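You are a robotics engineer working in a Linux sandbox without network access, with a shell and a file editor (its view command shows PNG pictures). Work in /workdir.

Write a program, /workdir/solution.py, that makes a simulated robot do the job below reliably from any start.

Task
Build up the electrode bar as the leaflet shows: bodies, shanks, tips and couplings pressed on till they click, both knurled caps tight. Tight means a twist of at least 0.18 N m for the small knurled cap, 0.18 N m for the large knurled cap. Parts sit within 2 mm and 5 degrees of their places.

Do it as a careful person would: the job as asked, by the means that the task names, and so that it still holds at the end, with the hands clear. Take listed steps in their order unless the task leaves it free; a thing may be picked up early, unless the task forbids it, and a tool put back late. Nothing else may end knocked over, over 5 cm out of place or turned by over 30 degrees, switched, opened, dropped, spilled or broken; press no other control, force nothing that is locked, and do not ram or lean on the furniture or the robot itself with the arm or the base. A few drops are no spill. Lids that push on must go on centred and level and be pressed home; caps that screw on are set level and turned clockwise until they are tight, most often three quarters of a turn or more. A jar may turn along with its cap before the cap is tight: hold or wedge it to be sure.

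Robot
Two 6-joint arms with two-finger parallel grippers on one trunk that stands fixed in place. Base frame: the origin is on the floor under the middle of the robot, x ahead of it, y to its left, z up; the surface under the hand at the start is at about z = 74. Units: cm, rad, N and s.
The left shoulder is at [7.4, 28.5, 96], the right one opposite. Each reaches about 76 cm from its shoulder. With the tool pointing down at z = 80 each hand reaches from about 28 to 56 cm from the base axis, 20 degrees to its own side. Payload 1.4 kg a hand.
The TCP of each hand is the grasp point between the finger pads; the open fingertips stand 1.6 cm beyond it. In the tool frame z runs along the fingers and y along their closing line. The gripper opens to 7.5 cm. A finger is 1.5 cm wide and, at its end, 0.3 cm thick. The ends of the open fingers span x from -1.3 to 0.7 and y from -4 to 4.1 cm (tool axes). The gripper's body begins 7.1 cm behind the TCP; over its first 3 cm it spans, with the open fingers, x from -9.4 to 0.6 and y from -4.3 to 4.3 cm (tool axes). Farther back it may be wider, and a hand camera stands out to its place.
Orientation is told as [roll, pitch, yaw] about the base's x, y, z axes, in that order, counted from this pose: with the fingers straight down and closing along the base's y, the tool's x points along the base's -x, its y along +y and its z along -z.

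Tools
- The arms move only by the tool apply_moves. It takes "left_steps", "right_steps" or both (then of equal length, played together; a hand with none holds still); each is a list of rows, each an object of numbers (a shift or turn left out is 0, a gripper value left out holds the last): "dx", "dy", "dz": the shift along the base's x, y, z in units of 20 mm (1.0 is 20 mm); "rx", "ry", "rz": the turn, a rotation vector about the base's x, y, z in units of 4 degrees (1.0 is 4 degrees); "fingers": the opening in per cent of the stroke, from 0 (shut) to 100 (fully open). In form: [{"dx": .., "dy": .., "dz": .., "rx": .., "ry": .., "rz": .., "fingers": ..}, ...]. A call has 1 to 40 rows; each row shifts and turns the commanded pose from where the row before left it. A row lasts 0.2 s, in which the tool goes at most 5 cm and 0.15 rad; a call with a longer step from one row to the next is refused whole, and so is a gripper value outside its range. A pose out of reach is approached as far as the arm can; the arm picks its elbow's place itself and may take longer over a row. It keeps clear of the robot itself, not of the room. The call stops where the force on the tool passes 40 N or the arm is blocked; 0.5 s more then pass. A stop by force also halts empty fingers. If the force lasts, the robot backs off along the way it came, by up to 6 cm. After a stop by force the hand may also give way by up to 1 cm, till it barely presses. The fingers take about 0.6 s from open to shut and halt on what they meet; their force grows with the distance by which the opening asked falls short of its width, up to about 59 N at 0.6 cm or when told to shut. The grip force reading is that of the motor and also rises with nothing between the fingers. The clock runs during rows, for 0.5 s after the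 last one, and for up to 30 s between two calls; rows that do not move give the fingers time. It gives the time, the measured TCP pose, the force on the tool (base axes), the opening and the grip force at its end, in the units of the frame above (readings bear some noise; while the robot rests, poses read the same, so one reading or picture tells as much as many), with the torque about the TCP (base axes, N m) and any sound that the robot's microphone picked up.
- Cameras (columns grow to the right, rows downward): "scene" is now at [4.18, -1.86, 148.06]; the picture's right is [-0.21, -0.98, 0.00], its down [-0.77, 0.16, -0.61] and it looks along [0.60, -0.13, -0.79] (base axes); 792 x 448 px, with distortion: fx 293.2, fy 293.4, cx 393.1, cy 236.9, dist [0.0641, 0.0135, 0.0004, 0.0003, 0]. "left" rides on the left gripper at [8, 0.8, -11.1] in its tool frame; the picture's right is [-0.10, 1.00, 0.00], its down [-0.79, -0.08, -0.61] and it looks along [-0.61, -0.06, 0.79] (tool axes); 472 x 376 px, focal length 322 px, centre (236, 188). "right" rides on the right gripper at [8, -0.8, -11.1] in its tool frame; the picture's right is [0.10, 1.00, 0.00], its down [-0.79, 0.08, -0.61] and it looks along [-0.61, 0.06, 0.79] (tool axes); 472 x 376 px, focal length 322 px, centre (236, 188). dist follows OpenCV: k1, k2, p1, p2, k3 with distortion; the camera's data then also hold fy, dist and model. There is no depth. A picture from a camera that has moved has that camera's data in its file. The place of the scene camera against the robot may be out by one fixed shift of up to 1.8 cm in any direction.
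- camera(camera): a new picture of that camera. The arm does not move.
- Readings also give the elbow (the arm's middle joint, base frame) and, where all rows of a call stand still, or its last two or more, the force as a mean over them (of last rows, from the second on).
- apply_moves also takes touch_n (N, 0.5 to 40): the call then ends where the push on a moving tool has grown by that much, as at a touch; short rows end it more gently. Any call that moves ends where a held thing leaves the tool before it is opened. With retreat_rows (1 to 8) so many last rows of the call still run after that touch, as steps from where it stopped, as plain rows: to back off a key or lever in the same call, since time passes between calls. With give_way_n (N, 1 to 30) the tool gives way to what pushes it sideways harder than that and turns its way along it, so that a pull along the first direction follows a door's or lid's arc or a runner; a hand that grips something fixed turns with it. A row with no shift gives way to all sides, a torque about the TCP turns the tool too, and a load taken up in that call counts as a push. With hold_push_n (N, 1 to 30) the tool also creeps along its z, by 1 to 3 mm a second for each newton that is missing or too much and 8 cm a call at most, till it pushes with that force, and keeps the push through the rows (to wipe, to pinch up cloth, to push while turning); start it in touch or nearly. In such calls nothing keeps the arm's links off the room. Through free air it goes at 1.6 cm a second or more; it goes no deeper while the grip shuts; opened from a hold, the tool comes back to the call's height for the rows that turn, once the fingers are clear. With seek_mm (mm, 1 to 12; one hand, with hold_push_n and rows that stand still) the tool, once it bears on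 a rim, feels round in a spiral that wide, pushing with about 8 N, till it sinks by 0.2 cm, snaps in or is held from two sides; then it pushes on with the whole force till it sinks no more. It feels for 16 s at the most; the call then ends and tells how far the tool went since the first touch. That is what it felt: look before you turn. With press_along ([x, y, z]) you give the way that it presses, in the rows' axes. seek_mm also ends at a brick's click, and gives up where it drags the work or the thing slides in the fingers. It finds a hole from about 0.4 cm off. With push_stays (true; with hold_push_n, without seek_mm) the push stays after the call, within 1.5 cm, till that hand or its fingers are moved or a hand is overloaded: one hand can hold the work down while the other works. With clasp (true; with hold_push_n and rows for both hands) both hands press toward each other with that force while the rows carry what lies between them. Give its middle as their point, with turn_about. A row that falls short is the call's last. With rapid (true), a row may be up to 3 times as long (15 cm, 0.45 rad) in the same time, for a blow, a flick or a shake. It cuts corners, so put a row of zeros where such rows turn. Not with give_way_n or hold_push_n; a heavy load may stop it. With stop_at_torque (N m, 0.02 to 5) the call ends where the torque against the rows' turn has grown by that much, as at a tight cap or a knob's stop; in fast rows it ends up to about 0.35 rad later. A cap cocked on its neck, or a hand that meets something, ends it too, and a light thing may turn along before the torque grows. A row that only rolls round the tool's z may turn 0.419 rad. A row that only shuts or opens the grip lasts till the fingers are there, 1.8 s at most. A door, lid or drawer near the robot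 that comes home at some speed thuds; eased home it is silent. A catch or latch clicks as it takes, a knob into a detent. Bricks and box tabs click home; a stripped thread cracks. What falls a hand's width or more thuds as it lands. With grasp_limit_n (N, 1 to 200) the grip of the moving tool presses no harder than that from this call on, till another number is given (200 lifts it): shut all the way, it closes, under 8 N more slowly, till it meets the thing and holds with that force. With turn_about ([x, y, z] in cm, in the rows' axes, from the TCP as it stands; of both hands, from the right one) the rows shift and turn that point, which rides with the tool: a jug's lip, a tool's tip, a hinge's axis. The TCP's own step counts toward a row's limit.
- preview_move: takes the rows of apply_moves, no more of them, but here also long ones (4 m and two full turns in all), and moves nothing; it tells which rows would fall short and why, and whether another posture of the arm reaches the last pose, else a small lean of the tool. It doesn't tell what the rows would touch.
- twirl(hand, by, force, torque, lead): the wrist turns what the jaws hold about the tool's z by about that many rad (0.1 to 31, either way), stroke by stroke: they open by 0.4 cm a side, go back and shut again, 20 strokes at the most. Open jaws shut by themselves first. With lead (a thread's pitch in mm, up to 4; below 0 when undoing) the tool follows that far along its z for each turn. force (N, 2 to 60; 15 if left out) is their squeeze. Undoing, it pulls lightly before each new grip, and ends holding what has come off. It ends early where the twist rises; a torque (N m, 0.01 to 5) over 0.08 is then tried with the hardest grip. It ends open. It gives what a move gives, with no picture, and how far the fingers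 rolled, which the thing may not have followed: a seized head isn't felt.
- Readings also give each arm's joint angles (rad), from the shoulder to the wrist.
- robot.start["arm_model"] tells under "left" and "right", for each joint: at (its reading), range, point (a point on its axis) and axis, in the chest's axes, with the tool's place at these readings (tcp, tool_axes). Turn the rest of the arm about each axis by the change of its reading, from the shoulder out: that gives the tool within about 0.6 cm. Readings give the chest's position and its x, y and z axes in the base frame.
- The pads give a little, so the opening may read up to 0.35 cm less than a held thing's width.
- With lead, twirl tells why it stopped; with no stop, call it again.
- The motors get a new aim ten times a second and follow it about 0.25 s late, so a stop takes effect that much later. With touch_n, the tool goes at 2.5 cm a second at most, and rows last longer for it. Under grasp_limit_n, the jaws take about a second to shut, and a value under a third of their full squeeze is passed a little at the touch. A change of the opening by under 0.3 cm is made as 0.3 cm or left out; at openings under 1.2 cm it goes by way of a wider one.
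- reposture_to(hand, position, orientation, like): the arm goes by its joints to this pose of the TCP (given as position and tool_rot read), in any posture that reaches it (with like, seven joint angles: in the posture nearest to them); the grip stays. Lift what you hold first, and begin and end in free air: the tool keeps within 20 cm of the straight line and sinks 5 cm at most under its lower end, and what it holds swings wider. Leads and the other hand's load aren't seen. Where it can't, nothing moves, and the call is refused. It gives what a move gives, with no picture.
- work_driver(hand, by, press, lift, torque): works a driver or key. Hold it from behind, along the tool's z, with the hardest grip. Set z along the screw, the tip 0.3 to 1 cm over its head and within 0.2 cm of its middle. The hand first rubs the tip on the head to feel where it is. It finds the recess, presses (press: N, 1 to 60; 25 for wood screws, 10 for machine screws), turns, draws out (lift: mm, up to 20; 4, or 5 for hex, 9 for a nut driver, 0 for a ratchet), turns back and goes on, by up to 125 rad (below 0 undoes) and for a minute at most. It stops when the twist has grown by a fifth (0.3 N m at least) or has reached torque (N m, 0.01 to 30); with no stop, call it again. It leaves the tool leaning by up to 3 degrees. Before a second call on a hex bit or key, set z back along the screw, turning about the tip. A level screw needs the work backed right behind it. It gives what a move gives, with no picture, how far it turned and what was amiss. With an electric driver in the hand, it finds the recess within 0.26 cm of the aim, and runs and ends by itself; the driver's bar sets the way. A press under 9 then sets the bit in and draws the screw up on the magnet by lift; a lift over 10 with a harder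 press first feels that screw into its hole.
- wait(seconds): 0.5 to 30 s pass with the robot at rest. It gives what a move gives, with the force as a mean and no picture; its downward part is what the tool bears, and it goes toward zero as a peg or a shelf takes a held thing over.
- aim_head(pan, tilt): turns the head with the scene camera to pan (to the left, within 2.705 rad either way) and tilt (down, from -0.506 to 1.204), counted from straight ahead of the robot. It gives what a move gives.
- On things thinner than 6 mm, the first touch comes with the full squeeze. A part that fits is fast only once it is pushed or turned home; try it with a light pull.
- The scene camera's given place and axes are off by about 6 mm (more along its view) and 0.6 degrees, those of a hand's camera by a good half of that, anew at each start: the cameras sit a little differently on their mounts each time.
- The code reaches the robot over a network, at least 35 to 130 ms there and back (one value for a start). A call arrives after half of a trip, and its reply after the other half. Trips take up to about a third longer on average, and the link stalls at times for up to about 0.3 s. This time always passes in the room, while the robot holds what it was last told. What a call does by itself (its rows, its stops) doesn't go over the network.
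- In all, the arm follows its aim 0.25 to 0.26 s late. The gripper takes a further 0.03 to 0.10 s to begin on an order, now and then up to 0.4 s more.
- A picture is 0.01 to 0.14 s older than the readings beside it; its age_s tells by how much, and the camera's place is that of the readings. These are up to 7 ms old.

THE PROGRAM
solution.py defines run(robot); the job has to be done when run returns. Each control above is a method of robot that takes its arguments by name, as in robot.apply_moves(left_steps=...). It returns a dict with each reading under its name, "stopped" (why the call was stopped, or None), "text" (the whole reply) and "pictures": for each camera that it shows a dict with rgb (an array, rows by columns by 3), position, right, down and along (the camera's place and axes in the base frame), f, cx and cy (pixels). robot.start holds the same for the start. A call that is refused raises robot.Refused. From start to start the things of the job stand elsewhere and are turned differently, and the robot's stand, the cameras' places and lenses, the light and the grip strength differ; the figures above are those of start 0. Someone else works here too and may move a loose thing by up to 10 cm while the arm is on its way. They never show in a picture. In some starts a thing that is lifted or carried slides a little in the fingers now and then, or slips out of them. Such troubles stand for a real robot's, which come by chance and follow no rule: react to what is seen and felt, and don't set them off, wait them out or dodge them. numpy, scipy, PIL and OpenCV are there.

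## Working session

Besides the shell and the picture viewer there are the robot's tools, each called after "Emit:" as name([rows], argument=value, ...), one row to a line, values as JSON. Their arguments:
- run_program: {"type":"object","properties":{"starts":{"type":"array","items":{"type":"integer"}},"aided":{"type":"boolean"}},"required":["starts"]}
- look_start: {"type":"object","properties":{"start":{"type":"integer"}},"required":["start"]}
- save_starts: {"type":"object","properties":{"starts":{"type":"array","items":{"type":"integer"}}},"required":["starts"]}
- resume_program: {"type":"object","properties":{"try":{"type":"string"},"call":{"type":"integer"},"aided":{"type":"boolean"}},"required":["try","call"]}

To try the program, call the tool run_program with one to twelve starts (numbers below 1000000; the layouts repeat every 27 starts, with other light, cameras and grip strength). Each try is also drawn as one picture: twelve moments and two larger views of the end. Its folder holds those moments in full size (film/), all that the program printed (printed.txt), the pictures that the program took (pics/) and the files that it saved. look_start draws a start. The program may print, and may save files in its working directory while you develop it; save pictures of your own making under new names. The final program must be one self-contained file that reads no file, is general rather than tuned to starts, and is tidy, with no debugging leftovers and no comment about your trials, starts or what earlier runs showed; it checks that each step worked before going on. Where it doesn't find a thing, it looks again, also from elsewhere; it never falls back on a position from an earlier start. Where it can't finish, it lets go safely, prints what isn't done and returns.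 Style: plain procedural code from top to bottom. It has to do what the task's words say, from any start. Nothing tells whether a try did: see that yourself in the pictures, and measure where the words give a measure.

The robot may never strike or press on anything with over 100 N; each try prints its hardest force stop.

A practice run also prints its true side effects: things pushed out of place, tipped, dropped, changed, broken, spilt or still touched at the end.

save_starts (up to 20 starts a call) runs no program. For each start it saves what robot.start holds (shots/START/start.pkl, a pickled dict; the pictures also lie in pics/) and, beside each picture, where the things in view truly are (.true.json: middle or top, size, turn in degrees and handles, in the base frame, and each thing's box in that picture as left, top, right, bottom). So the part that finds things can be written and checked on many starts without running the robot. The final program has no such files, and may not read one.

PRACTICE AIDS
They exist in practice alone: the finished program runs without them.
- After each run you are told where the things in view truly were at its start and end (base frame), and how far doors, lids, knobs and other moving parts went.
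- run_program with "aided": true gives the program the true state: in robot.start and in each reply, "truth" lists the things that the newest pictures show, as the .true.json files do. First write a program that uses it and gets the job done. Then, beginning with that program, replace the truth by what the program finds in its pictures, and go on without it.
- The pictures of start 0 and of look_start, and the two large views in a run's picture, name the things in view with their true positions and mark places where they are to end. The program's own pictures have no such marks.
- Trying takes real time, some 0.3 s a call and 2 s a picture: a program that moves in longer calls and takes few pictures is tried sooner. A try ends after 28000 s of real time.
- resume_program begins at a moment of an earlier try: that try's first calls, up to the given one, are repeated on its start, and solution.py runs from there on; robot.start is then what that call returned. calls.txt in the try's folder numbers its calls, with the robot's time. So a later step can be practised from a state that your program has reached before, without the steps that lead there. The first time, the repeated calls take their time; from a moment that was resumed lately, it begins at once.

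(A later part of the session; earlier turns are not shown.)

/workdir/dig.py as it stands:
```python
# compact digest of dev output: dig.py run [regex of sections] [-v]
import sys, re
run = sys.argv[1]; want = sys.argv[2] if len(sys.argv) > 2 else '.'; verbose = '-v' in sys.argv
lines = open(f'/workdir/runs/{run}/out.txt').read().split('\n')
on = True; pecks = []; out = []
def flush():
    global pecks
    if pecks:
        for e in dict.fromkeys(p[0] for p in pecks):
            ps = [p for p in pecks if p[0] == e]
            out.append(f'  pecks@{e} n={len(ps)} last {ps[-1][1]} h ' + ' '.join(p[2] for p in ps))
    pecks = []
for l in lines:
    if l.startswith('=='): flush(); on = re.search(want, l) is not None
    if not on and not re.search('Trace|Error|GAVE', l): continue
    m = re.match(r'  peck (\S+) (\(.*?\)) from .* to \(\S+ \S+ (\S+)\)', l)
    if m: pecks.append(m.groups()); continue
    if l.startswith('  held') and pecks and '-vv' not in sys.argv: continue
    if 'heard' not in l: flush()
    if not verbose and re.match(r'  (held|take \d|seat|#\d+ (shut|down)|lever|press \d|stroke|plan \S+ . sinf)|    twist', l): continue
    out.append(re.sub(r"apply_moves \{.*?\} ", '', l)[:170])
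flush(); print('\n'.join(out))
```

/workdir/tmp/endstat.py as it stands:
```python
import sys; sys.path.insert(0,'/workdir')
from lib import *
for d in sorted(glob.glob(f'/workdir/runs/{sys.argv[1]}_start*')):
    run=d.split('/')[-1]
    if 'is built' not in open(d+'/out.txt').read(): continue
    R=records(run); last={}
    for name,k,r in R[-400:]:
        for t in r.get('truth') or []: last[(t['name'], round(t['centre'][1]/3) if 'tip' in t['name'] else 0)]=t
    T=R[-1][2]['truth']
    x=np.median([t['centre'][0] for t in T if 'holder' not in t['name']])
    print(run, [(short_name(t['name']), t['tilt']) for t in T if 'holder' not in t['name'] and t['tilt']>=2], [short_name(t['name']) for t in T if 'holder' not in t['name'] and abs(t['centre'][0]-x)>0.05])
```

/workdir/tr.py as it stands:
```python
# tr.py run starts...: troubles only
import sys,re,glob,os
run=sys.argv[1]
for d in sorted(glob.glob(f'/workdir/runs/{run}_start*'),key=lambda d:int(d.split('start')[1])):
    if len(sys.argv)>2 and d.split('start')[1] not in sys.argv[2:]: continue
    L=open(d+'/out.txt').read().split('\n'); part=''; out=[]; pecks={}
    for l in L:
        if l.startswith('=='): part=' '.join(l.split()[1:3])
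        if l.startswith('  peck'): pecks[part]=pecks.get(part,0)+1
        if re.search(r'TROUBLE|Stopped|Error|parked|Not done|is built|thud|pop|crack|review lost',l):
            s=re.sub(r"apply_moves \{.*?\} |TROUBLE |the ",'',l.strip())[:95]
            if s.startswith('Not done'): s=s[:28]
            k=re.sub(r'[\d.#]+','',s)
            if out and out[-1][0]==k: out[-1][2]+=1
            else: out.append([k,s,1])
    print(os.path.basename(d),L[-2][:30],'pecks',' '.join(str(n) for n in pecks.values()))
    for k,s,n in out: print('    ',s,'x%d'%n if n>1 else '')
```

Emit:
run_program(starts=[45,46,55,57,63,64,65,69,70,71,86,88], aided=true)

```text
start 45: the program ran to its end; ended at 1668 s after 1040 calls; force stops 0; side effects: none; picture: runs/048_start45/film.png
truly, at the start (base frame, cm): long water tube middle [41.2, 33.9, 78.5], turned -69.0 degrees; short water tube middle [46.8, 36.0, 77.5], turned -69.0 degrees; small insulating bush middle [34.4, -7.8, 75.4], turned 37.0 degrees; large insulating bush middle [39.2, -5.0, 75.4], turned -136.0 degrees; large ceramic pin middle [36.4, -21.5, 76.1], turned 140.0 degrees; long copper shank middle [56.3, 15.4, 75.1], turned -90.0 degrees; domed welding tip middle [38.5, 8.6, 75.1], turned 42.0 degrees; short copper shank middle [37.4, 30.6, 75.1], turned 88.0 degrees; domed welding tip middle [32.7, 20.4, 75.1], turned -68.0 degrees; small electrode body middle [42.3, 1.9, 75.5], turned 116.0 degrees; small knurled cap middle [60.1, -3.0, 75.4], turned 118.0 degrees; large electrode body middle [44.0, -25.2, 75.7], turned -168.0 degrees; large knurled cap middle [62.4, 4.3, 75.4], turned -180.0 degrees; blue water coupling middle [52.1, 22.4, 75.0], turned -23.0 degrees; red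 water coupling middle [57.8, 30.5, 75.0], turned -47.0 degrees; black shank holder middle [47.8, 33.4, 75.4], turned -69.0 degrees
truly, at the end (base frame, cm): large ceramic pin middle [48.0, 0.8, 82.5], turned -53.0 degrees; long copper shank middle [48.0, 13.2, 80.4], turned 67.0 degrees; domed welding tip middle [48.0, 13.2, 84.3], turned 158.0 degrees; short copper shank middle [48.0, -5.2, 79.4], turned -154.0 degrees; domed welding tip middle [48.0, -5.2, 82.3], turned -7.0 degrees; small electrode body middle [48.0, 7.2, 78.8], turned -127.0 degrees; small knurled cap middle [48.0, 7.2, 81.7], turned 98.0 degrees; large electrode body middle [48.0, 0.8, 78.8], turned -164.0 degrees; large knurled cap middle [48.0, 0.8, 81.7], turned 125.0 degrees; blue water coupling middle [48.0, 17.8, 79.2], turned 69.0 degrees; red water coupling middle [48.0, -9.8, 79.2], turned -174.0 degrees; black shank holder middle [47.8, 33.4, 75.4], turned -69.0 degrees

start 46: the program ran to its end; ended at 1802 s after 1084 calls; force stops 0; side effects: none; picture: runs/048_start46/film.png
truly, at the start (base frame, cm): long water tube middle [44.4, 34.9, 78.5], turned -99.0 degrees; short water tube middle [50.3, 34.0, 77.5], turned -99.0 degrees; small insulating bush middle [45.3, 18.7, 75.4], turned 132.0 degrees; small ceramic pin middle [41.0, -32.3, 76.1], turned 155.0 degrees; large insulating bush middle [62.6, -7.2, 75.4], turned -160.0 degrees; large ceramic pin middle [62.9, -13.8, 76.1], turned 25.0 degrees; long copper shank middle [56.8, 13.6, 75.1], turned 44.0 degrees; domed welding tip middle [61.0, 8.2, 75.1], turned 110.0 degrees; short copper shank middle [59.5, 36.4, 75.1], turned 123.0 degrees; domed welding tip middle [35.9, 6.0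, 75.1], turned -107.0 degrees; small electrode body middle [60.9, 1.9, 75.3], turned 50.0 degrees; small knurled cap middle [33.4, 10.4, 75.4], turned -88.0 degrees; large electrode body middle [54.4, -20.2, 75.7], turned 78.0 degrees; large knurled cap middle [33.0, -16.2, 75.4], turned 126.0 degrees; blue water coupling middle [64.8, 20.1, 75.0], turned 70.0 degrees; red water coupling middle [40.3, 36.9, 75.0], turned -117.0 degrees
truly, at the end (base frame, cm): large ceramic pin middle [48.0, -4.2, 82.5], turned 2.0 degrees; long copper shank middle [48.0, 8.2, 80.4], turned 94.0 degrees; domed welding tip middle [48.0, 8.2, 84.4], turned 147.0 degrees; short copper shank middle [48.0, -10.2, 79.4], turned -99.0 degrees; domed welding tip middle [48.0, -10.2, 82.3], turned 177.0 degrees; small electrode body middle [48.0, 2.2, 78.8], turned 48.0 degrees; small knurled cap middle [48.0, 2.2, 81.7], turned -105.0 degrees; large electrode body middle [48.0, -4.2, 78.8], turned -147.0 degrees; large knurled cap middle [48.0, -4.2, 81.7], turned -135.0 degrees; blue water coupling middle [48.0, 12.7, 79.2], turned 24.0 degrees; red water coupling middle [48.0, -14.8, 79.2], turned -99.0 degrees; black shank holder middle [49.8, 31.2, 75.4], turned -99.0 degrees

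start 55: the program ran to its end; ended at 1727 s after 1085 calls; force stops 0; side effects: none; picture: runs/048_start55/film.png
truly, at the start (base frame, cm): long water tube middle [44.2, 20.0, 78.5], turned -82.0 degrees; short water tube middle [50.1, 20.9, 77.5], turned -82.0 degrees; small insulating bush middle [33.6, 13.2, 75.4], turned 108.0 degrees; small ceramic pin middle [40.8, -41.1, 76.1], turned -112.0 degrees; large insulating bush middle [57.5, -0.9, 75.4], turned -105.0 degrees; large ceramic pin middle [42.3, -48.1, 76.1], turned -52.0 degrees; long copper shank middle [42.5, 10.1, 75.1], turned -36.0 degrees; domed welding tip middle [70.0, 11.4, 75.1], turned 151.0 degrees; short copper shank middle [52.4, 28.4, 75.1], turned -18.0 degrees; domed welding tip middle [32.8, 6.7, 75.1], turned -144.0 degrees; small knurled cap middle [35.3, -28.3, 75.4], turned 118.0 degrees; large electrode body middle [58.9, -25.3, 75.7], turned -128.0 degrees; large knurled cap middle [42.3, -30.9, 75.4], turned -171.0 degrees; blue water coupling middle [32.7, -1.3, 75.0], turned -33.0 degrees; red water coupling middle [39.8, 4.5, 75.0], turned -177.0 degrees; white stem holder middle [54.0, -39.0, 75.3], turned -90.0 degrees
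truly, at the end (base frame, cm): long copper shank middle [48.0, -1.8, 80.4], turned 149.0 degrees; domed welding tip middle [48.0, -1.8, 84.4], turned 169.0 degrees; short copper shank middle [48.0, -20.2, 79.4], turned -99.0 degrees; domed welding tip middle [48.0, -20.2, 82.4], turned -161.0 degrees; small electrode body middle [48.0, -7.8, 78.8], turned 136.0 degrees; small knurled cap middle [48.0, -7.8, 81.7], turned -23.0 degrees; large electrode body middle [48.0, -14.2, 78.8], turned -153.0 degrees; large knurled cap middle [48.0, -14.2, 81.7], turned -4.0 degrees; blue water coupling middle [48.0, 2.8, 79.2], turned -179.0 degrees; red water coupling middle [48.0, -24.8, 79.2], turned -100.0 degrees; white stem holder middle [54.0, -39.0, 75.3], turned -90.0 degrees

start 57: the program ran to its end; ended at 2007 s after 1238 calls; force stops 4, the hardest at 92 N; side effects: none; picture: runs/048_start57/film.png
truly, at the start (base frame, cm): long water tube middle [36.1, 18.9, 78.5], turned -103.0 degrees; short water tube middle [42.0, 17.5, 77.5], turned -103.0 degrees; small insulating bush middle [57.0, -28.3, 75.4], turned -35.0 degrees; small ceramic pin middle [59.9, -22.5, 76.1], turned 0.0 degrees; large insulating bush middle [62.9, -16.1, 75.4], turned 136.0 degrees; long copper shank middle [53.3, 29.2, 75.1], turned -56.0 degrees; domed welding tip middle [64.4, -9.9, 75.1], turned 137.0 degrees; short copper shank middle [32.4, -14.5, 75.1], turned -117.0 degrees; domed welding tip middle [38.0, -18.8, 75.1], turned 40.0 degrees; small electrode body middle [55.6, -6.1, 75.3], turned -60.0 degrees; small knurled cap middle [33.5, 0.1, 75.4], turned -55.0 degrees; large electrode body middle [32.7, -19.6, 75.7], turned 101.0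 degrees; large knurled cap middle [38.3, -51.7, 75.4], turned 98.0 degrees; blue water coupling middle [39.7, -9.1, 75.0], turned 99.0 degrees; red water coupling middle [56.0, -16.5, 75.0], turned -149.0 degrees; black shank holder middle [41.3, 14.8, 75.4], turned -103.0 degrees
truly, at the end (base frame, cm): small ceramic pin middle [48.0, -7.8, 82.5], turned -127.0 degrees; large ceramic pin middle [48.0, -14.2, 82.5], turned -48.0 degrees; long copper shank middle [48.0, -1.8, 80.4], turned 41.0 degrees; domed welding tip middle [48.0, -1.8, 84.4], turned -122.0 degrees; short copper shank middle [48.0, -20.2, 79.4], turned -135.0 degrees; domed welding tip middle [48.0, -20.2, 82.8], turned -89.0 degrees; small electrode body middle [48.0, -7.8, 78.8], turned -157.0 degrees; small knurled cap middle [48.0, -7.8, 81.7], turned -131.0 degrees; large electrode body middle [48.0, -14.2, 78.8], turned 180.0 degrees; large knurled cap middle [48.0, -14.2, 81.7], turned 26.0 degrees; blue water coupling middle [48.0, 2.8, 79.2], turned 148.0 degrees; red water coupling middle [48.0, -24.8, 79.2], turned -76.0 degrees; white stem holder middle [54.0, -39.0, 75.3], turned -90.0 degrees

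start 63: the program ran to its end; ended at 1856 s after 1157 calls; force stops 1, the hardest at 40 N; side effects: none; picture: runs/048_start63/film.png
truly, at the start (base frame, cm): long water tube middle [53.7, 38.7, 78.5], turned -98.0 degrees; small insulating bush middle [61.9, 13.3, 75.4], turned -124.0 degrees; small ceramic pin middle [37.0, 11.9, 76.1], turned -131.0 degrees; large insulating bush middle [75.5, -18.8, 75.4], turned -5.0 degrees; large ceramic pin middle [63.2, -32.8, 76.1], turned -127.0 degrees; long copper shank middle [43.3, 14.4, 75.1], turned -97.0 degrees; domed welding tip middle [67.0, 18.9, 75.1], turned -113.0 degrees; short copper shank middle [67.8, 1.8, 75.1], turned 17.0 degrees; domed welding tip middle [43.2, 5.8, 75.1], turned -158.0 degrees; small electrode body middle [40.1, -29.5, 75.3], turned -112.0 degrees; small knurled cap middle [62.5, -8.6, 75.4], turned 103.0 degrees; large electrode body middle [44.2, -21.9, 75.7], turned 65.0 degrees; large knurled cap middle [42.2, -10.1, 75.4], turned -169.0 degrees; blue water coupling middle [40.9, 33.3, 75.0], turned -12.0 degrees; red water coupling middle [61.9, 6.9, 75.0], turned 103.0 degrees; white stem holder middle [59.0, -24.0, 75.3], turned -90.0 degrees
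truly, at the end (base frame, cm): long copper shank middle [53.0, 13.2, 80.4], turned 86.0 degrees; domed welding tip middle [53.0, 13.2, 84.3], turned -95.0 degrees; short copper shank middle [53.0, -5.2, 79.4], turned -1.0 degrees; domed welding tip middle [53.0, -5.2, 82.3], turned -169.0 degrees; small electrode body middle [53.0, 7.2, 78.8], turned 87.0 degrees; small knurled cap middle [53.0, 7.2, 81.7], turned 97.0 degrees; large electrode body middle [53.0, 0.8, 78.8], turned 175.0 degrees; large knurled cap middle [53.0, 0.8, 81.7], turned 90.0 degrees; blue water coupling middle [53.0, 17.8, 79.2], turned 90.0 degrees; red water coupling middle [53.0, -9.8, 79.2], turned -84.0 degrees

start 64: the program ran to its end; ended at 1832 s after 1123 calls; force stops 1, the hardest at 40 N; side effects: none; picture: runs/048_start64/film.png
truly, at the start (base frame, cm): short water tube middle [59.2, 31.1, 77.5], turned -92.0 degrees; small insulating bush middle [44.3, -34.1, 75.4], turned 7.0 degrees; small ceramic pin middle [64.4, -15.7, 76.1], turned 10.0 degrees; large insulating bush middle [37.0, 20.4, 75.4], turned -167.0 degrees; large ceramic pin middle [54.7, -40.3, 76.1], turned -40.0 degrees; long copper shank middle [37.4, 1.4, 75.1], turned -122.0 degrees; domed welding tip middle [46.4, 28.0, 75.1], turned 49.0 degrees; short copper shank middle [54.2, 3.5, 75.4], turned 51.0 degrees; domed welding tip middle [39.4, 39.1, 75.1], turned 67.0 degrees; small electrode body middle [37.5, -26.0, 75.3], turned -141.0 degrees; small knurled cap middle [65.9, -34.0, 75.4], turned 133.0 degrees; large electrode body middle [34.1, -31.6, 75.7], turned 162.0 degrees; large knurled cap middle [61.3, -11.2, 75.4], turned -171.0 degrees; blue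 water coupling middle [38.2, 26.9, 75.0], turned 120.0 degrees; red water coupling middle [61.9, 7.6, 75.0], turned 80.0 degrees; black shank holder middle [59.1, 28.3, 75.4], turned -92.0 degrees
truly, at the end (base frame, cm): large ceramic pin middle [48.0, -4.2, 82.5], turned 23.0 degrees; long copper shank middle [48.0, 8.2, 80.4], turned 158.0 degrees; domed welding tip middle [48.0, 8.2, 84.3], turned -6.0 degrees; short copper shank middle [48.0, -10.2, 79.4], turned -45.0 degrees; domed welding tip middle [48.0, -10.2, 82.4], turned 97.0 degrees; small electrode body middle [48.0, 2.2, 78.8], turned 49.0 degrees; small knurled cap middle [48.0, 2.2, 81.7], turned 114.0 degrees; large electrode body middle [48.0, -4.2, 78.8], turned 171.0 degrees; large knurled cap middle [48.0, -4.2, 81.7], turned 171.0 degrees; blue water coupling middle [48.0, 12.8, 79.2], turned 180.0 degrees; red water coupling middle [48.0, -14.8, 79.2], turned -147.0 degrees

start 65: the program ran to its end; ended at 1707 s after 1011 calls; force stops 1, the hardest at 40 N; side effects: none; picture: runs/048_start65/film.png
truly, at the start (base frame, cm): long water tube middle [44.5, 17.8, 78.5], turned -87.0 degrees; short water tube middle [50.5, 18.1, 77.5], turned -87.0 degrees; small insulating bush middle [35.3, 17.4, 75.4], turned -140.0 degrees; small ceramic pin middle [61.2, -13.3, 76.1], turned 168.0 degrees; large insulating bush middle [39.2, 4.6, 75.4], turned 94.0 degrees; large ceramic pin middle [32.9, -40.0, 76.1], turned 89.0 degrees; long copper shank middle [35.0, -2.1, 75.1], turned 104.0 degrees; domed welding tip middle [55.9, -3.6, 75.1], turned 167.0 degrees; short copper shank middle [58.1, 3.2, 75.1], turned -127.0 degrees; domed welding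 tip middle [33.9, 13.0, 75.1], turned -68.0 degrees; small electrode body middle [36.3, -26.1, 75.3], turned -101.0 degrees; small knurled cap middle [52.7, -52.5, 75.4], turned 65.0 degrees; large electrode body middle [55.8, -11.3, 75.7], turned 100.0 degrees; large knurled cap middle [40.0, -39.0, 75.4], turned -162.0 degrees; blue water coupling middle [45.6, 26.1, 75.0], turned -101.0 degrees; red water coupling middle [40.1, -11.3, 75.0], turned -33.0 degrees
truly, at the end (base frame, cm): large ceramic pin middle [48.0, -14.2, 82.5], turned 15.0 degrees; long copper shank middle [48.0, -1.8, 80.4], turned 72.0 degrees; domed welding tip middle [48.0, -1.8, 84.3], turned 159.0 degrees; short copper shank middle [48.0, -20.2, 79.4], turned -60.0 degrees; domed welding tip middle [48.0, -20.2, 82.3], turned -25.0 degrees; small electrode body middle [48.0, -7.8, 78.8], turned 178.0 degrees; small knurled cap middle [48.0, -7.8, 81.7], turned -91.0 degrees; large electrode body middle [48.0, -14.2, 78.8], turned -91.0 degrees; large knurled cap middle [48.0, -14.2, 81.7], turned 141.0 degrees; blue water coupling middle [48.0, 2.8, 79.2], turned 69.0 degrees; red water coupling middle [48.0, -24.8, 79.2], turned -108.0 degrees; white stem holder middle [54.0, -39.0, 75.3], turned -90.0 degrees

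start 69: the program ran to its end; ended at 1335 s after 888 calls; force stops 0; side effects: none; picture: runs/048_start69/film.png
truly, at the start (base frame, cm): long water tube middle [50.5, 27.9, 78.5], turned -90.0 degrees; short water tube middle [56.5, 27.9, 77.5], turned -90.0 degrees; small insulating bush middle [44.2, -2.2, 75.4], turned -28.0 degrees; small ceramic pin middle [60.4, -13.8, 76.1], turned -108.0 degrees; large insulating bush middle [43.0, -37.1, 75.4], turned -163.0 degrees; large ceramic pin middle [67.1, -5.0, 76.1], turned 26.0 degrees; long copper shank middle [61.8, 6.8, 75.1], turned -22.0 degrees; domed welding tip middle [48.7, 35.4, 75.1], turned -162.0 degrees; short copper shank middle [66.5, 15.8, 75.1], turned -29.0 degrees; domed welding tip middle [54.7, 35.5, 75.1], turned 42.0 degrees; small electrode body middle [42.3, -18.3, 75.3], turned -64.0 degrees; small knurled cap middle [40.6, -8.6, 75.4], turned -94.0 degrees; large electrode body middle [49.3, -25.8, 75.7], turned 142.0 degrees; large knurled cap middle [70.1, -28.5, 75.4], turned -3.0 degrees; blue water coupling middle [39.3, 24.6, 75.0], turned -134.0 degrees; red water coupling middle [35.6, 10.0, 75.0], turned 16.0 degrees
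truly, at the end (base frame, cm): long water tube middle [50.5, 27.9, 78.5], turned -90.0 degrees; short water tube middle [56.5, 27.9, 77.5], turned -90.0 degrees; small insulating bush middle [44.2, -2.2, 75.4], turned -28.0 degrees; small ceramic pin middle [60.4, -13.8, 76.1], turned -108.0 degrees; large insulating bush middle [43.0, -37.1, 75.4], turned -163.0 degrees; large ceramic pin middle [67.1, -5.0, 76.1], turned 26.0 degrees; long copper shank middle [61.8, 6.8, 75.1], turned -22.0 degrees; domed welding tip middle [48.7, 35.4, 75.1], turned -162.0 degrees; short copper shank middle [66.5, 15.8, 75.1], turned -29.0 degrees; domed welding tip middle [54.7, 35.5, 75.1], turned 42.0 degrees; small electrode body middle [53.0, 2.2, 78.8], turned 93.0 degrees; small knurled cap middle [40.6, -8.6, 75.4], turned -94.0 degrees; large electrode body middle [53.0, -4.2, 78.9], turned -59.0 degrees; large knurled cap middle [70.1, -28.5, 75.4], turned -3.0 degrees; blue water coupling middle [39.3, 24.6, 75.0], turned -134.0 degrees; red water coupling middle [35.6, 10.0, 75.0], turned 16.0 degrees

start 70: the program ran to its end; ended at 1722 s after 1020 calls; force stops 0; side effects: none; picture: runs/048_start70/film.png
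truly, at the start (base frame, cm): long water tube middle [45.8, 9.4, 78.5], turned -89.0 degrees; short water tube middle [51.8, 9.5, 77.5], turned -89.0 degrees; small insulating bush middle [36.9, -43.2, 75.4], turned 126.0 degrees; small ceramic pin middle [40.3, -46.1, 76.1], turned 165.0 degrees; large insulating bush middle [30.7, -11.7, 75.4], turned 159.0 degrees; large ceramic pin middle [58.5, -33.2, 76.1], turned 131.0 degrees; long copper shank middle [59.3, -10.6, 75.1], turned 133.0 degrees; domed welding tip middle [35.5, 2.7, 75.1], turned 135.0 degrees; short copper shank middle [48.5, -2.2, 75.1], turned 10.0 degrees; domed welding tip middle [57.4, -22.2, 75.1], turned -16.0 degrees; small electrode body middle [42.5, -41.3, 75.3], turned 34.0 degrees; small knurled cap middle [35.9, -9.7, 75.4], turned 76.0 degrees; large electrode body middle [35.8, -26.6, 75.7], turned 100.0 degrees; large knurled cap middle [43.9, -65.9, 75.4], turned 139.0 degrees; blue water coupling middle [66.5, 3.8, 75.0], turned -175.0 degrees; red water coupling middle [55.5, 16.4, 75.0], turned -121.0 degrees
truly, at the end (base frame, cm): large ceramic pin middle [48.0, -24.2, 82.5], turned -27.0 degrees; long copper shank middle [48.0, -11.8, 80.4], turned 127.0 degrees; domed welding tip middle [48.0, -30.2, 82.3], turned -8.0 degrees; short copper shank middle [48.0, -30.2, 79.4], turned -124.0 degrees; domed welding tip middle [48.0, -11.8, 84.4], turned 175.0 degrees; small electrode body middle [48.0, -17.8, 78.8], turned 76.0 degrees; small knurled cap middle [48.0, -17.8, 81.7], turned 56.0 degrees; large electrode body middle [48.0, -24.2, 78.8], turned -135.0 degrees; large knurled cap middle [48.0, -24.2, 81.7], turned -89.0 degrees; blue water coupling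 middle [48.0, -7.2, 79.2], turned 153.0 degrees; red water coupling middle [48.0, -34.8, 79.2], turned -118.0 degrees; white stem holder middle [54.0, -49.0, 75.3], turned -90.0 degrees

start 71: the program ran to its end; ended at 1674 s after 998 calls; force stops 0; side effects: none; picture: runs/048_start71/film.png
truly, at the start (base frame, cm): long water tube middle [48.4, 27.9, 78.5], turned -91.0 degrees; short water tube middle [54.4, 27.8, 77.5], turned -91.0 degrees; small insulating bush middle [56.2, 3.7, 75.4], turned 105.0 degrees; small ceramic pin middle [36.7, -19.3, 76.1], turned 176.0 degrees; large insulating bush middle [31.9, -22.5, 75.4], turned 119.0 degrees; large ceramic pin middle [35.0, -32.8, 76.1], turned -125.0 degrees; long copper shank middle [55.9, -6.8, 75.1], turned -35.0 degrees; domed welding tip middle [60.9, -4.9, 75.1], turned -72.0 degrees; short copper shank middle [39.5, -5.2, 75.1], turned -160.0 degrees; domed welding tip middle [59.8, -15.5, 75.1], turned 163.0 degrees; small electrode body middle [36.1, -6.1, 75.3], turned -50.0 degrees; small knurled cap middle [34.4, -14.5, 75.4], turned -172.0 degrees; large electrode body middle [40.2, -34.6, 75.7], turned -91.0 degrees; large knurled cap middle [45.7, -19.3, 75.4], turned 117.0 degrees; blue water coupling middle [31.8, 18.2, 75.0], turned 90.0 degrees; red water coupling middle [61.3, 9.4, 75.0], turned -147.0 degrees
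truly, at the end (base frame, cm): large ceramic pin middle [48.0, -4.2, 82.5], turned -44.0 degrees; long copper shank middle [48.0, 8.2, 80.4], turned 54.0 degrees; domed welding tip middle [48.0, 8.2, 84.3], turned -73.0 degrees; short copper shank middle [48.0, -10.2, 79.4], turned 44.0 degrees; domed welding tip middle [48.0, -10.2, 82.3], turned 152.0 degrees; small electrode body middle [48.0, 2.2, 78.8], turned 116.0 degrees; small knurled cap middle [48.0, 2.2, 81.7], turned -113.0 degrees; large electrode body middle [48.0, -4.2, 78.8], turned 178.0 degrees; large knurled cap middle [48.0, -4.2, 81.7], turned -42.0 degrees; blue water coupling middle [48.0, 12.8, 79.2], turned 82.0 degrees; red water coupling middle [48.0, -14.8, 79.2], turned 180.0 degrees

start 86: the program ran to its end; ended at 1821 s after 1132 calls; force stops 0; side effects: none; picture: runs/048_start86/film.png
truly, at the start (base frame, cm): long water tube middle [42.6, 36.9, 78.5], turned -84.0 degrees; short water tube middle [48.6, 37.5, 77.5], turned -84.0 degrees; small insulating bush middle [36.2, 14.0, 75.4], turned 178.0 degrees; small ceramic pin middle [57.4, 4.3, 76.1], turned 131.0 degrees; large insulating bush middle [36.0, -3.9, 75.4], turned -167.0 degrees; large ceramic pin middle [46.8, -17.2, 76.1], turned 67.0 degrees; long copper shank middle [60.9, 4.7, 75.1], turned -104.0 degrees; domed welding tip middle [35.3, 6.4, 75.1], turned -150.0 degrees; domed welding tip middle [33.5, 28.4, 75.1], turned -76.0 degrees; small electrode body middle [44.2, -26.2, 75.3], turned 102.0 degrees; small knurled cap middle [62.4, -6.9, 75.4], turned -81.0 degrees; large electrode body middle [48.0, -11.9, 75.7], turned -83.0 degrees; large knurled cap middle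 [64.2, -19.3, 75.4], turned -32.0 degrees; blue water coupling middle [55.5, 9.0, 75.0], turned 106.0 degrees; red water coupling middle [55.2, 28.3, 75.0], turned -30.0 degrees; black shank holder middle [48.9, 34.8, 75.4], turned -84.0 degrees
truly, at the end (base frame, cm): large ceramic pin middle [48.0, 5.8, 82.5], turned 73.0 degrees; long copper shank middle [48.0, 18.2, 80.4], turned -19.0 degrees; domed welding tip middle [48.0, -0.2, 82.4], turned 111.0 degrees; short copper shank middle [48.0, -0.2, 79.4], turned -83.0 degrees; domed welding tip middle [48.0, 18.2, 84.3], turned -13.0 degrees; small electrode body middle [48.0, 12.2, 78.8], turned 180.0 degrees; small knurled cap middle [48.0, 12.2, 81.7], turned -117.0 degrees; large electrode body middle [48.0, 5.8, 78.8], turned 88.0 degrees; large knurled cap middle [48.0, 5.8, 81.7], turned -52.0 degrees; blue water coupling middle [48.0, 22.7, 79.2], turned 55.0 degrees; red water coupling middle [48.0, -4.8, 79.2], turned -137.0 degrees; black shank holder middle [48.9, 34.8, 75.4], turned -84.0 degrees

start 88: the program ran to its end; ended at 2080 s after 1338 calls; force stops 1, the hardest at 40 N; side effects: none; picture: runs/048_start88/film.png
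truly, at the start (base frame, cm): small insulating bush middle [58.4, -17.7, 75.4], turned 75.0 degrees; small ceramic pin middle [54.3, -30.3, 77.1], turned 95.0 degrees; large insulating bush middle [47.3, -26.6, 75.4], turned 92.0 degrees; large ceramic pin middle [64.8, 7.6, 76.1], turned -39.0 degrees; long copper shank middle [42.8, 41.1, 75.1], turned 103.0 degrees; domed welding tip middle [46.9, 30.4, 75.1], turned 24.0 degrees; short copper shank middle [74.2, 35.9, 75.1], turned -1.0 degrees; domed welding tip middle [37.7, 9.2, 75.1], turned -7.0 degrees; small electrode body middle [53.5, -22.3, 75.3], turned 1.0 degrees; small knurled cap middle [39.8, 14.3, 75.4], turned 36.0 degrees; large electrode body middle [59.0, 6.6, 75.7], turned -77.0 degrees; large knurled cap middle [39.6, 1.4, 75.4], turned -134.0 degrees; blue water coupling middle [39.2, 25.6, 75.0], turned -139.0 degrees; red water coupling middle [45.8, 17.4, 75.0], turned -118.0 degrees; black shank holder middle [61.2, 36.0, 75.4], turned -102.0 degrees; white stem holder middle [60.2, -28.1, 75.3], turned -72.0 degrees
truly, at the end (base frame, cm): large ceramic pin middle [53.0, 0.8, 82.5], turned -22.0 degrees; long copper shank middle [53.0, 13.2, 80.4], turned 91.0 degrees; domed welding tip middle [53.0, 13.2, 84.3], turned -121.0 degrees; short copper shank middle [53.0, -5.2, 79.4], turned 156.0 degrees; domed welding tip middle [53.0, -5.2, 82.3], turned -117.0 degrees; small electrode body middle [53.0, 7.2, 78.8], turned 145.0 degrees; small knurled cap middle [53.0, 7.2, 81.7], turned -5.0 degrees; large electrode body middle [53.0, 0.8, 78.8], turned -54.0 degrees; large knurled cap middle [53.0, 0.8, 81.7], turned 129.0 degrees; blue water coupling middle [53.0, 17.8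, 79.2], turned 100.0 degrees; red water coupling middle [53.0, -9.8, 79.2], turned -170.0 degrees
```

```bash
cd /workdir; python3 tr.py 048 2>&1 | tail -80; python3 tmp/endstat.py 048 | tail -30; grep SQUARED runs/048*/out.txt | head -40
```

```text
048_start45 real 1272 cpu 70 pecks 4 3 1 1 1 1 2 2 2 3 3 4 2 2 2 2
     review lost long shank T[3.08 -8.32 -0.03 t90/90] #714 
     The electrode bar is built. 
048_start46 real 1399 cpu 89 pecks 1 3 1 7 1 1 2 2 2 2 2 4 2 2 4 2
     blue coupling isn't between fingers 941 
     blue coupling isn't down in its place 952 
     The electrode bar is built. 
048_start55 real 1350 cpu 79 pecks 1 3 1 6 2 1 2 2 2 3 3 3 2 2 2 2
     large bush isn't between fingers 272 
     review lost large bush T[0.27 6.91 0.00 t0/0] #278 
     The electrode bar is built. 
048_start57 real 1526 cpu 73 pecks 5 1 23 1 1 1 2 2 2 2 4 5 4 2 2 2
     !! #949 t=1535.4 ['heard: pop'] 
     first tip didn't click 975 
     left hand can't get to a place to look from 981 
     first tip isn't down in its place 999 
     The electrode bar is built. 
048_start63 real 1438 cpu 78 pecks 1 1 1 3 1 2 2 2 2 2 7 3 2 3 2 2
     The electrode bar is built. 
048_start64 real 1381 cpu 86 pecks 1 2 1 3 1 2 2 2 2 3 7 4 2 3 2 4
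     short shank isn't between fingers 786 
     review lost short shank T[5.15 6.67 -0.03 t90/90] #792 
     The electrode bar is built. 
048_start65 real 1264 cpu 70 pecks 1 2 2 1 1 1 2 2 2 2 3 4 2 2 2 2
     The electrode bar is built. 
048_start69 real 930 cpu 117 pecks 2 2
     fingers didn't close on large body 202 
     large body is nowhere to be seen 344 x8
     Stopped: large body is nowhere to be seen 
     Not done: large body, small  
048_start70 real 1302 cpu 77 pecks 1 3 1 2 2 2 2 2 2 2 2 2 2 2 2 5
     review lost small body T[6.48 -3.81 -0.02 t90/90] #87 
     The electrode bar is built. 
048_start71 real 1299 cpu 104 pecks 1 1 3 1 1 1 2 2 2 2 3 3 2 2 2 2
     The electrode bar is built. 
048_start86 real 1387 cpu 86 pecks 1 2 1 2 1 1 2 2 2 2 3 8 2 3 2 2
     !! #947 t=1527.4 ['heard: pop', 'stopped in row 4 (left hand): arm was blocked; commanded pose  
     second tip didn't click 951 
     !! #960 t=1541.8 ['heard: pop'] 
     The electrode bar is built. 
048_start88 real 1560 cpu 80 pecks 13 7 6 2 1 1 2 2 2 2 4 10 2 3 4 2
     small body didn't click 205 
     The electrode bar is built. 
048_start45 [] []
048_start46 [('blue coupling', 2)] []
048_start55 [('tip', 2)] []
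048_start57 [('tip', 2)] []
048_start63 [] []
048_start64 [] []
048_start65 [] []
048_start70 [] []
048_start71 [] []
048_start86 [] []
048_start88 [] []
runs/048_start55/out.txt:  SQUARED 2 T[-0.02 -0.14 -0.07 t0/2]
runs/048_start57/out.txt:  SQUARED 2 T[0.06 -0.31 -0.08 t0/2]
```

```bash
cd /workdir; python3 dig.py 048_start57 'tip' | head -150
```

```text
  resync l (0.21 0.63 -2.52 1.48 0.32 -0.13) (0.22 0.55 -1.30 1.15 0.24 -0.17) bend 28 28
  resync l (-0.34 1.11 -3.57 2.23 -0.53 -0.27) (-0.30 1.07 -2.97 2.13 -0.49 -0.12) bend 22 37
  resync l (-0.24 -0.21 1.08 -1.27 -0.01 -0.27) (-0.25 -0.22 1.12 -1.30 -0.01 -0.28) bend 37 42
left 4 (0.53 0.94 -0.19 5.01 3.18 -0.77) (0.06 -0.79) (7.74 0.76 -10.8)
right 4 (-0.05 1.05 -0.22 -3.64 -0.45 0.01) (-0.07 -0.83) (8.42 -0.80 -11.4)
bar (48.1 -11.3 74.0) (0.00 0.00 0.20) lost []
== first tip t 1448.8
  examine (64.5 -10.2 75.2) fit 1.00 seen 1.00 lead 1.00 T[0.13 -0.32 0.05 t0/0] #906
  plan 1.7 r s40 l1.5 c0.9 yaw41 -> r s40 l1.5 c0.8 yaw20 
  resync r (0.20 -0.90 1.65 -0.89 -0.23 0.42) (0.07 -0.93 1.53 -0.69 -0.06 0.35) bend 46 909
  pecks@0.98 n=2 last (-0.02 0.08) h 0.83 0.23
  in (-0.19 -0.19 0.23) F (-0.10 -0.30 9.50)
  left T[0.06 -0.31 -0.48 t0/0]
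  resync r (0.64 -0.04 0.20 0.16 -0.02 0.34) (0.63 -0.06 0.22 0.16 -0.02 0.33) bend 87 940
   !! #942 t=1521.0 ['left hand out of reach, approached as far as the arm can: row 20 (row 20: joint 4 at its end (1 is at the shoulder); short by 2.1 cm and 0.017 rad)'
  resync l (1.41 -0.74 6.13 9.13 -1.00 2.75) (1.28 -0.82 5.64 11.8 -1.09 2.71) bend 17 943
   !! #944 t=1523.4 ['left hand out of reach, approached as far as the arm can: row 4 (row 4: joint 4 at its end (1 is at the shoulder); short by 0.7 cm and 0.035 rad)']
   !! #945 t=1524.5 ['left hand out of reach, approached as far as the arm can: row 2 (row 2: joint 4 at its end (1 is at the shoulder); short by 1.0 cm and 0.052 rad)']
   !! #949 t=1535.4 ['heard: pop']
  over (0.35 0.58 0.58 0.51 0.25 0.16) 0.92 (0.00 0.01 -0.00) T[0.16 -0.41 -0.58 t0/5] #951
   !! #968 t=1577.8 ['heard: snap']
   !! #971 t=1582.9 ['stopped in row 4 (left hand): the arm was blocked (hand on something outside); the commanded pose is now the measured one']
  left T[0.06 -0.31 -0.48 t0/1]
  TROUBLE the first tip didn't click 975
  over (0.61 0.57 0.43 0.69 0.30 0.28) 0.81 (0.06 -0.01 0.02) T[-0.14 -0.21 -0.48 t0/2] #976
   !! #977 t=1588.1 ['stopped in row 2 (left hand): the force on the tool passed its limit at 40 N (the readings are from after the stop); the commanded pose is now the m
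   !! #978 t=1589.2 ['stopped in row 2 (left hand): the force on the tool passed its limit at 43 N (the readings are from after the stop); the commanded pose is now the m
   !! #979 t=1591.5 ['stopped in row 2 (left hand): the force on the tool passed its limit at 92 N (the readings are from after the stop); the commanded pose is now the m
   !! #981 t=1594.6 ['stopped in row 2 (left hand): the arm was blocked; the commanded pose is now the measured one']
  TROUBLE the left hand can't get to a place to look from 981
  no sighting
  over (0.45 0.47 0.43 0.42 0.53 0.43) 1.00 (0.00 0.02 0.00) T[-11.24 6.69 9.32 t0/90] #982
  resync l (-1.04 5.01 -0.58 3.72 -2.16 -3.33) (-0.86 5.02 -0.73 3.91 -2.18 -3.35) bend 53 986
  no sighting
  over (0.23 0.29 0.28 0.28 0.26 0.29) 1.00 (0.04 0.01 0.00) T[-11.24 6.69 9.32 t0/90] #989
  resync l (-0.93 -0.00 -1.14 0.72 -2.25 -1.52) (-0.97 0.09 -1.27 0.86 -2.37 -1.63) bend 51 991
  over (0.36 0.37 0.14 0.32 0.11 0.35) 1.00 (0.04 0.01 0.03) T[-11.24 6.69 9.32 t0/90] #994
  resync l (-0.11 0.81 -2.35 1.62 -0.25 -0.01) (-0.03 1.01 -2.52 1.60 -0.15 -0.08) bend 58 996
  over (0.57 0.43 0.42 0.47 0.55 0.48) 1.00 (0.02 -0.00 -0.00) T[-11.24 6.69 9.32 t0/90] #999
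  TROUBLE the first tip isn't down in its place 999
  resync r (-0.01 -1.08 1.95 -1.52 0.13 0.29) (0.02 -1.01 1.72 -0.94 0.24 0.59) bend 36 1003
  examine (59.4 -8.99 75.0) fit 1.00 seen 1.00 lead 0.38 T[0.11 -0.19 -0.03 t90/90] #1009
  plan 6.1 r s-55 l1.7 c3.8 yaw-5 -> r s-55 l1.7 c2.3 yaw150 
  resync r (0.36 0.77 -2.25 1.63 0.55 0.03) (0.33 0.65 -2.04 1.46 0.45 -0.03) bend 36 1012
  pecks@0.98 n=2 last (-0.08 0.01) h 0.83 0.35
  in (-0.10 -0.01 0.35) F (0.70 0.50 10.8)
  left T[0.06 -0.31 -0.58 t0/2]
  over (0.38 0.59 0.66 0.66 0.93 0.39) 1.00 (0.01 -0.02 0.00) T[0.06 -0.31 -0.58 t0/2] #1044
   !! #1049 t=1701.4 ['heard: snap']
  left T[0.06 -0.31 -0.38 t0/2]
  resync r (-0.12 -0.75 1.53 -0.97 -0.04 -0.00) (-0.11 -0.85 1.69 -1.09 -0.04 0.00) bend 47 1055
  over (0.54 0.59 0.57 0.79 0.44 0.31) 1.00 (0.04 0.01 0.05) T[0.06 -0.31 -0.38 t0/2] #1058
   !! #1064 t=1722.2 ['heard: snap']
  SQUARED 2 T[0.06 -0.31 -0.08 t0/2]
== second tip t 1727.3
  examine (38.1 -19.2 75.2) fit 0.97 seen 1.00 lead 1.00 T[0.06 -0.44 0.06 t0/0] #1072
  plan 0.4 r s0 l1.5 c0.0 yaw79 -> r s0 l1.5 c0.4 yaw60 
  pecks@0.98 n=2 last (-0.02 0.01) h 0.98 0.43
  in (-0.03 -0.18 0.43) F (0.90 0.30 10.4)
  left T[0.12 -0.31 -0.48 t0/1]
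```

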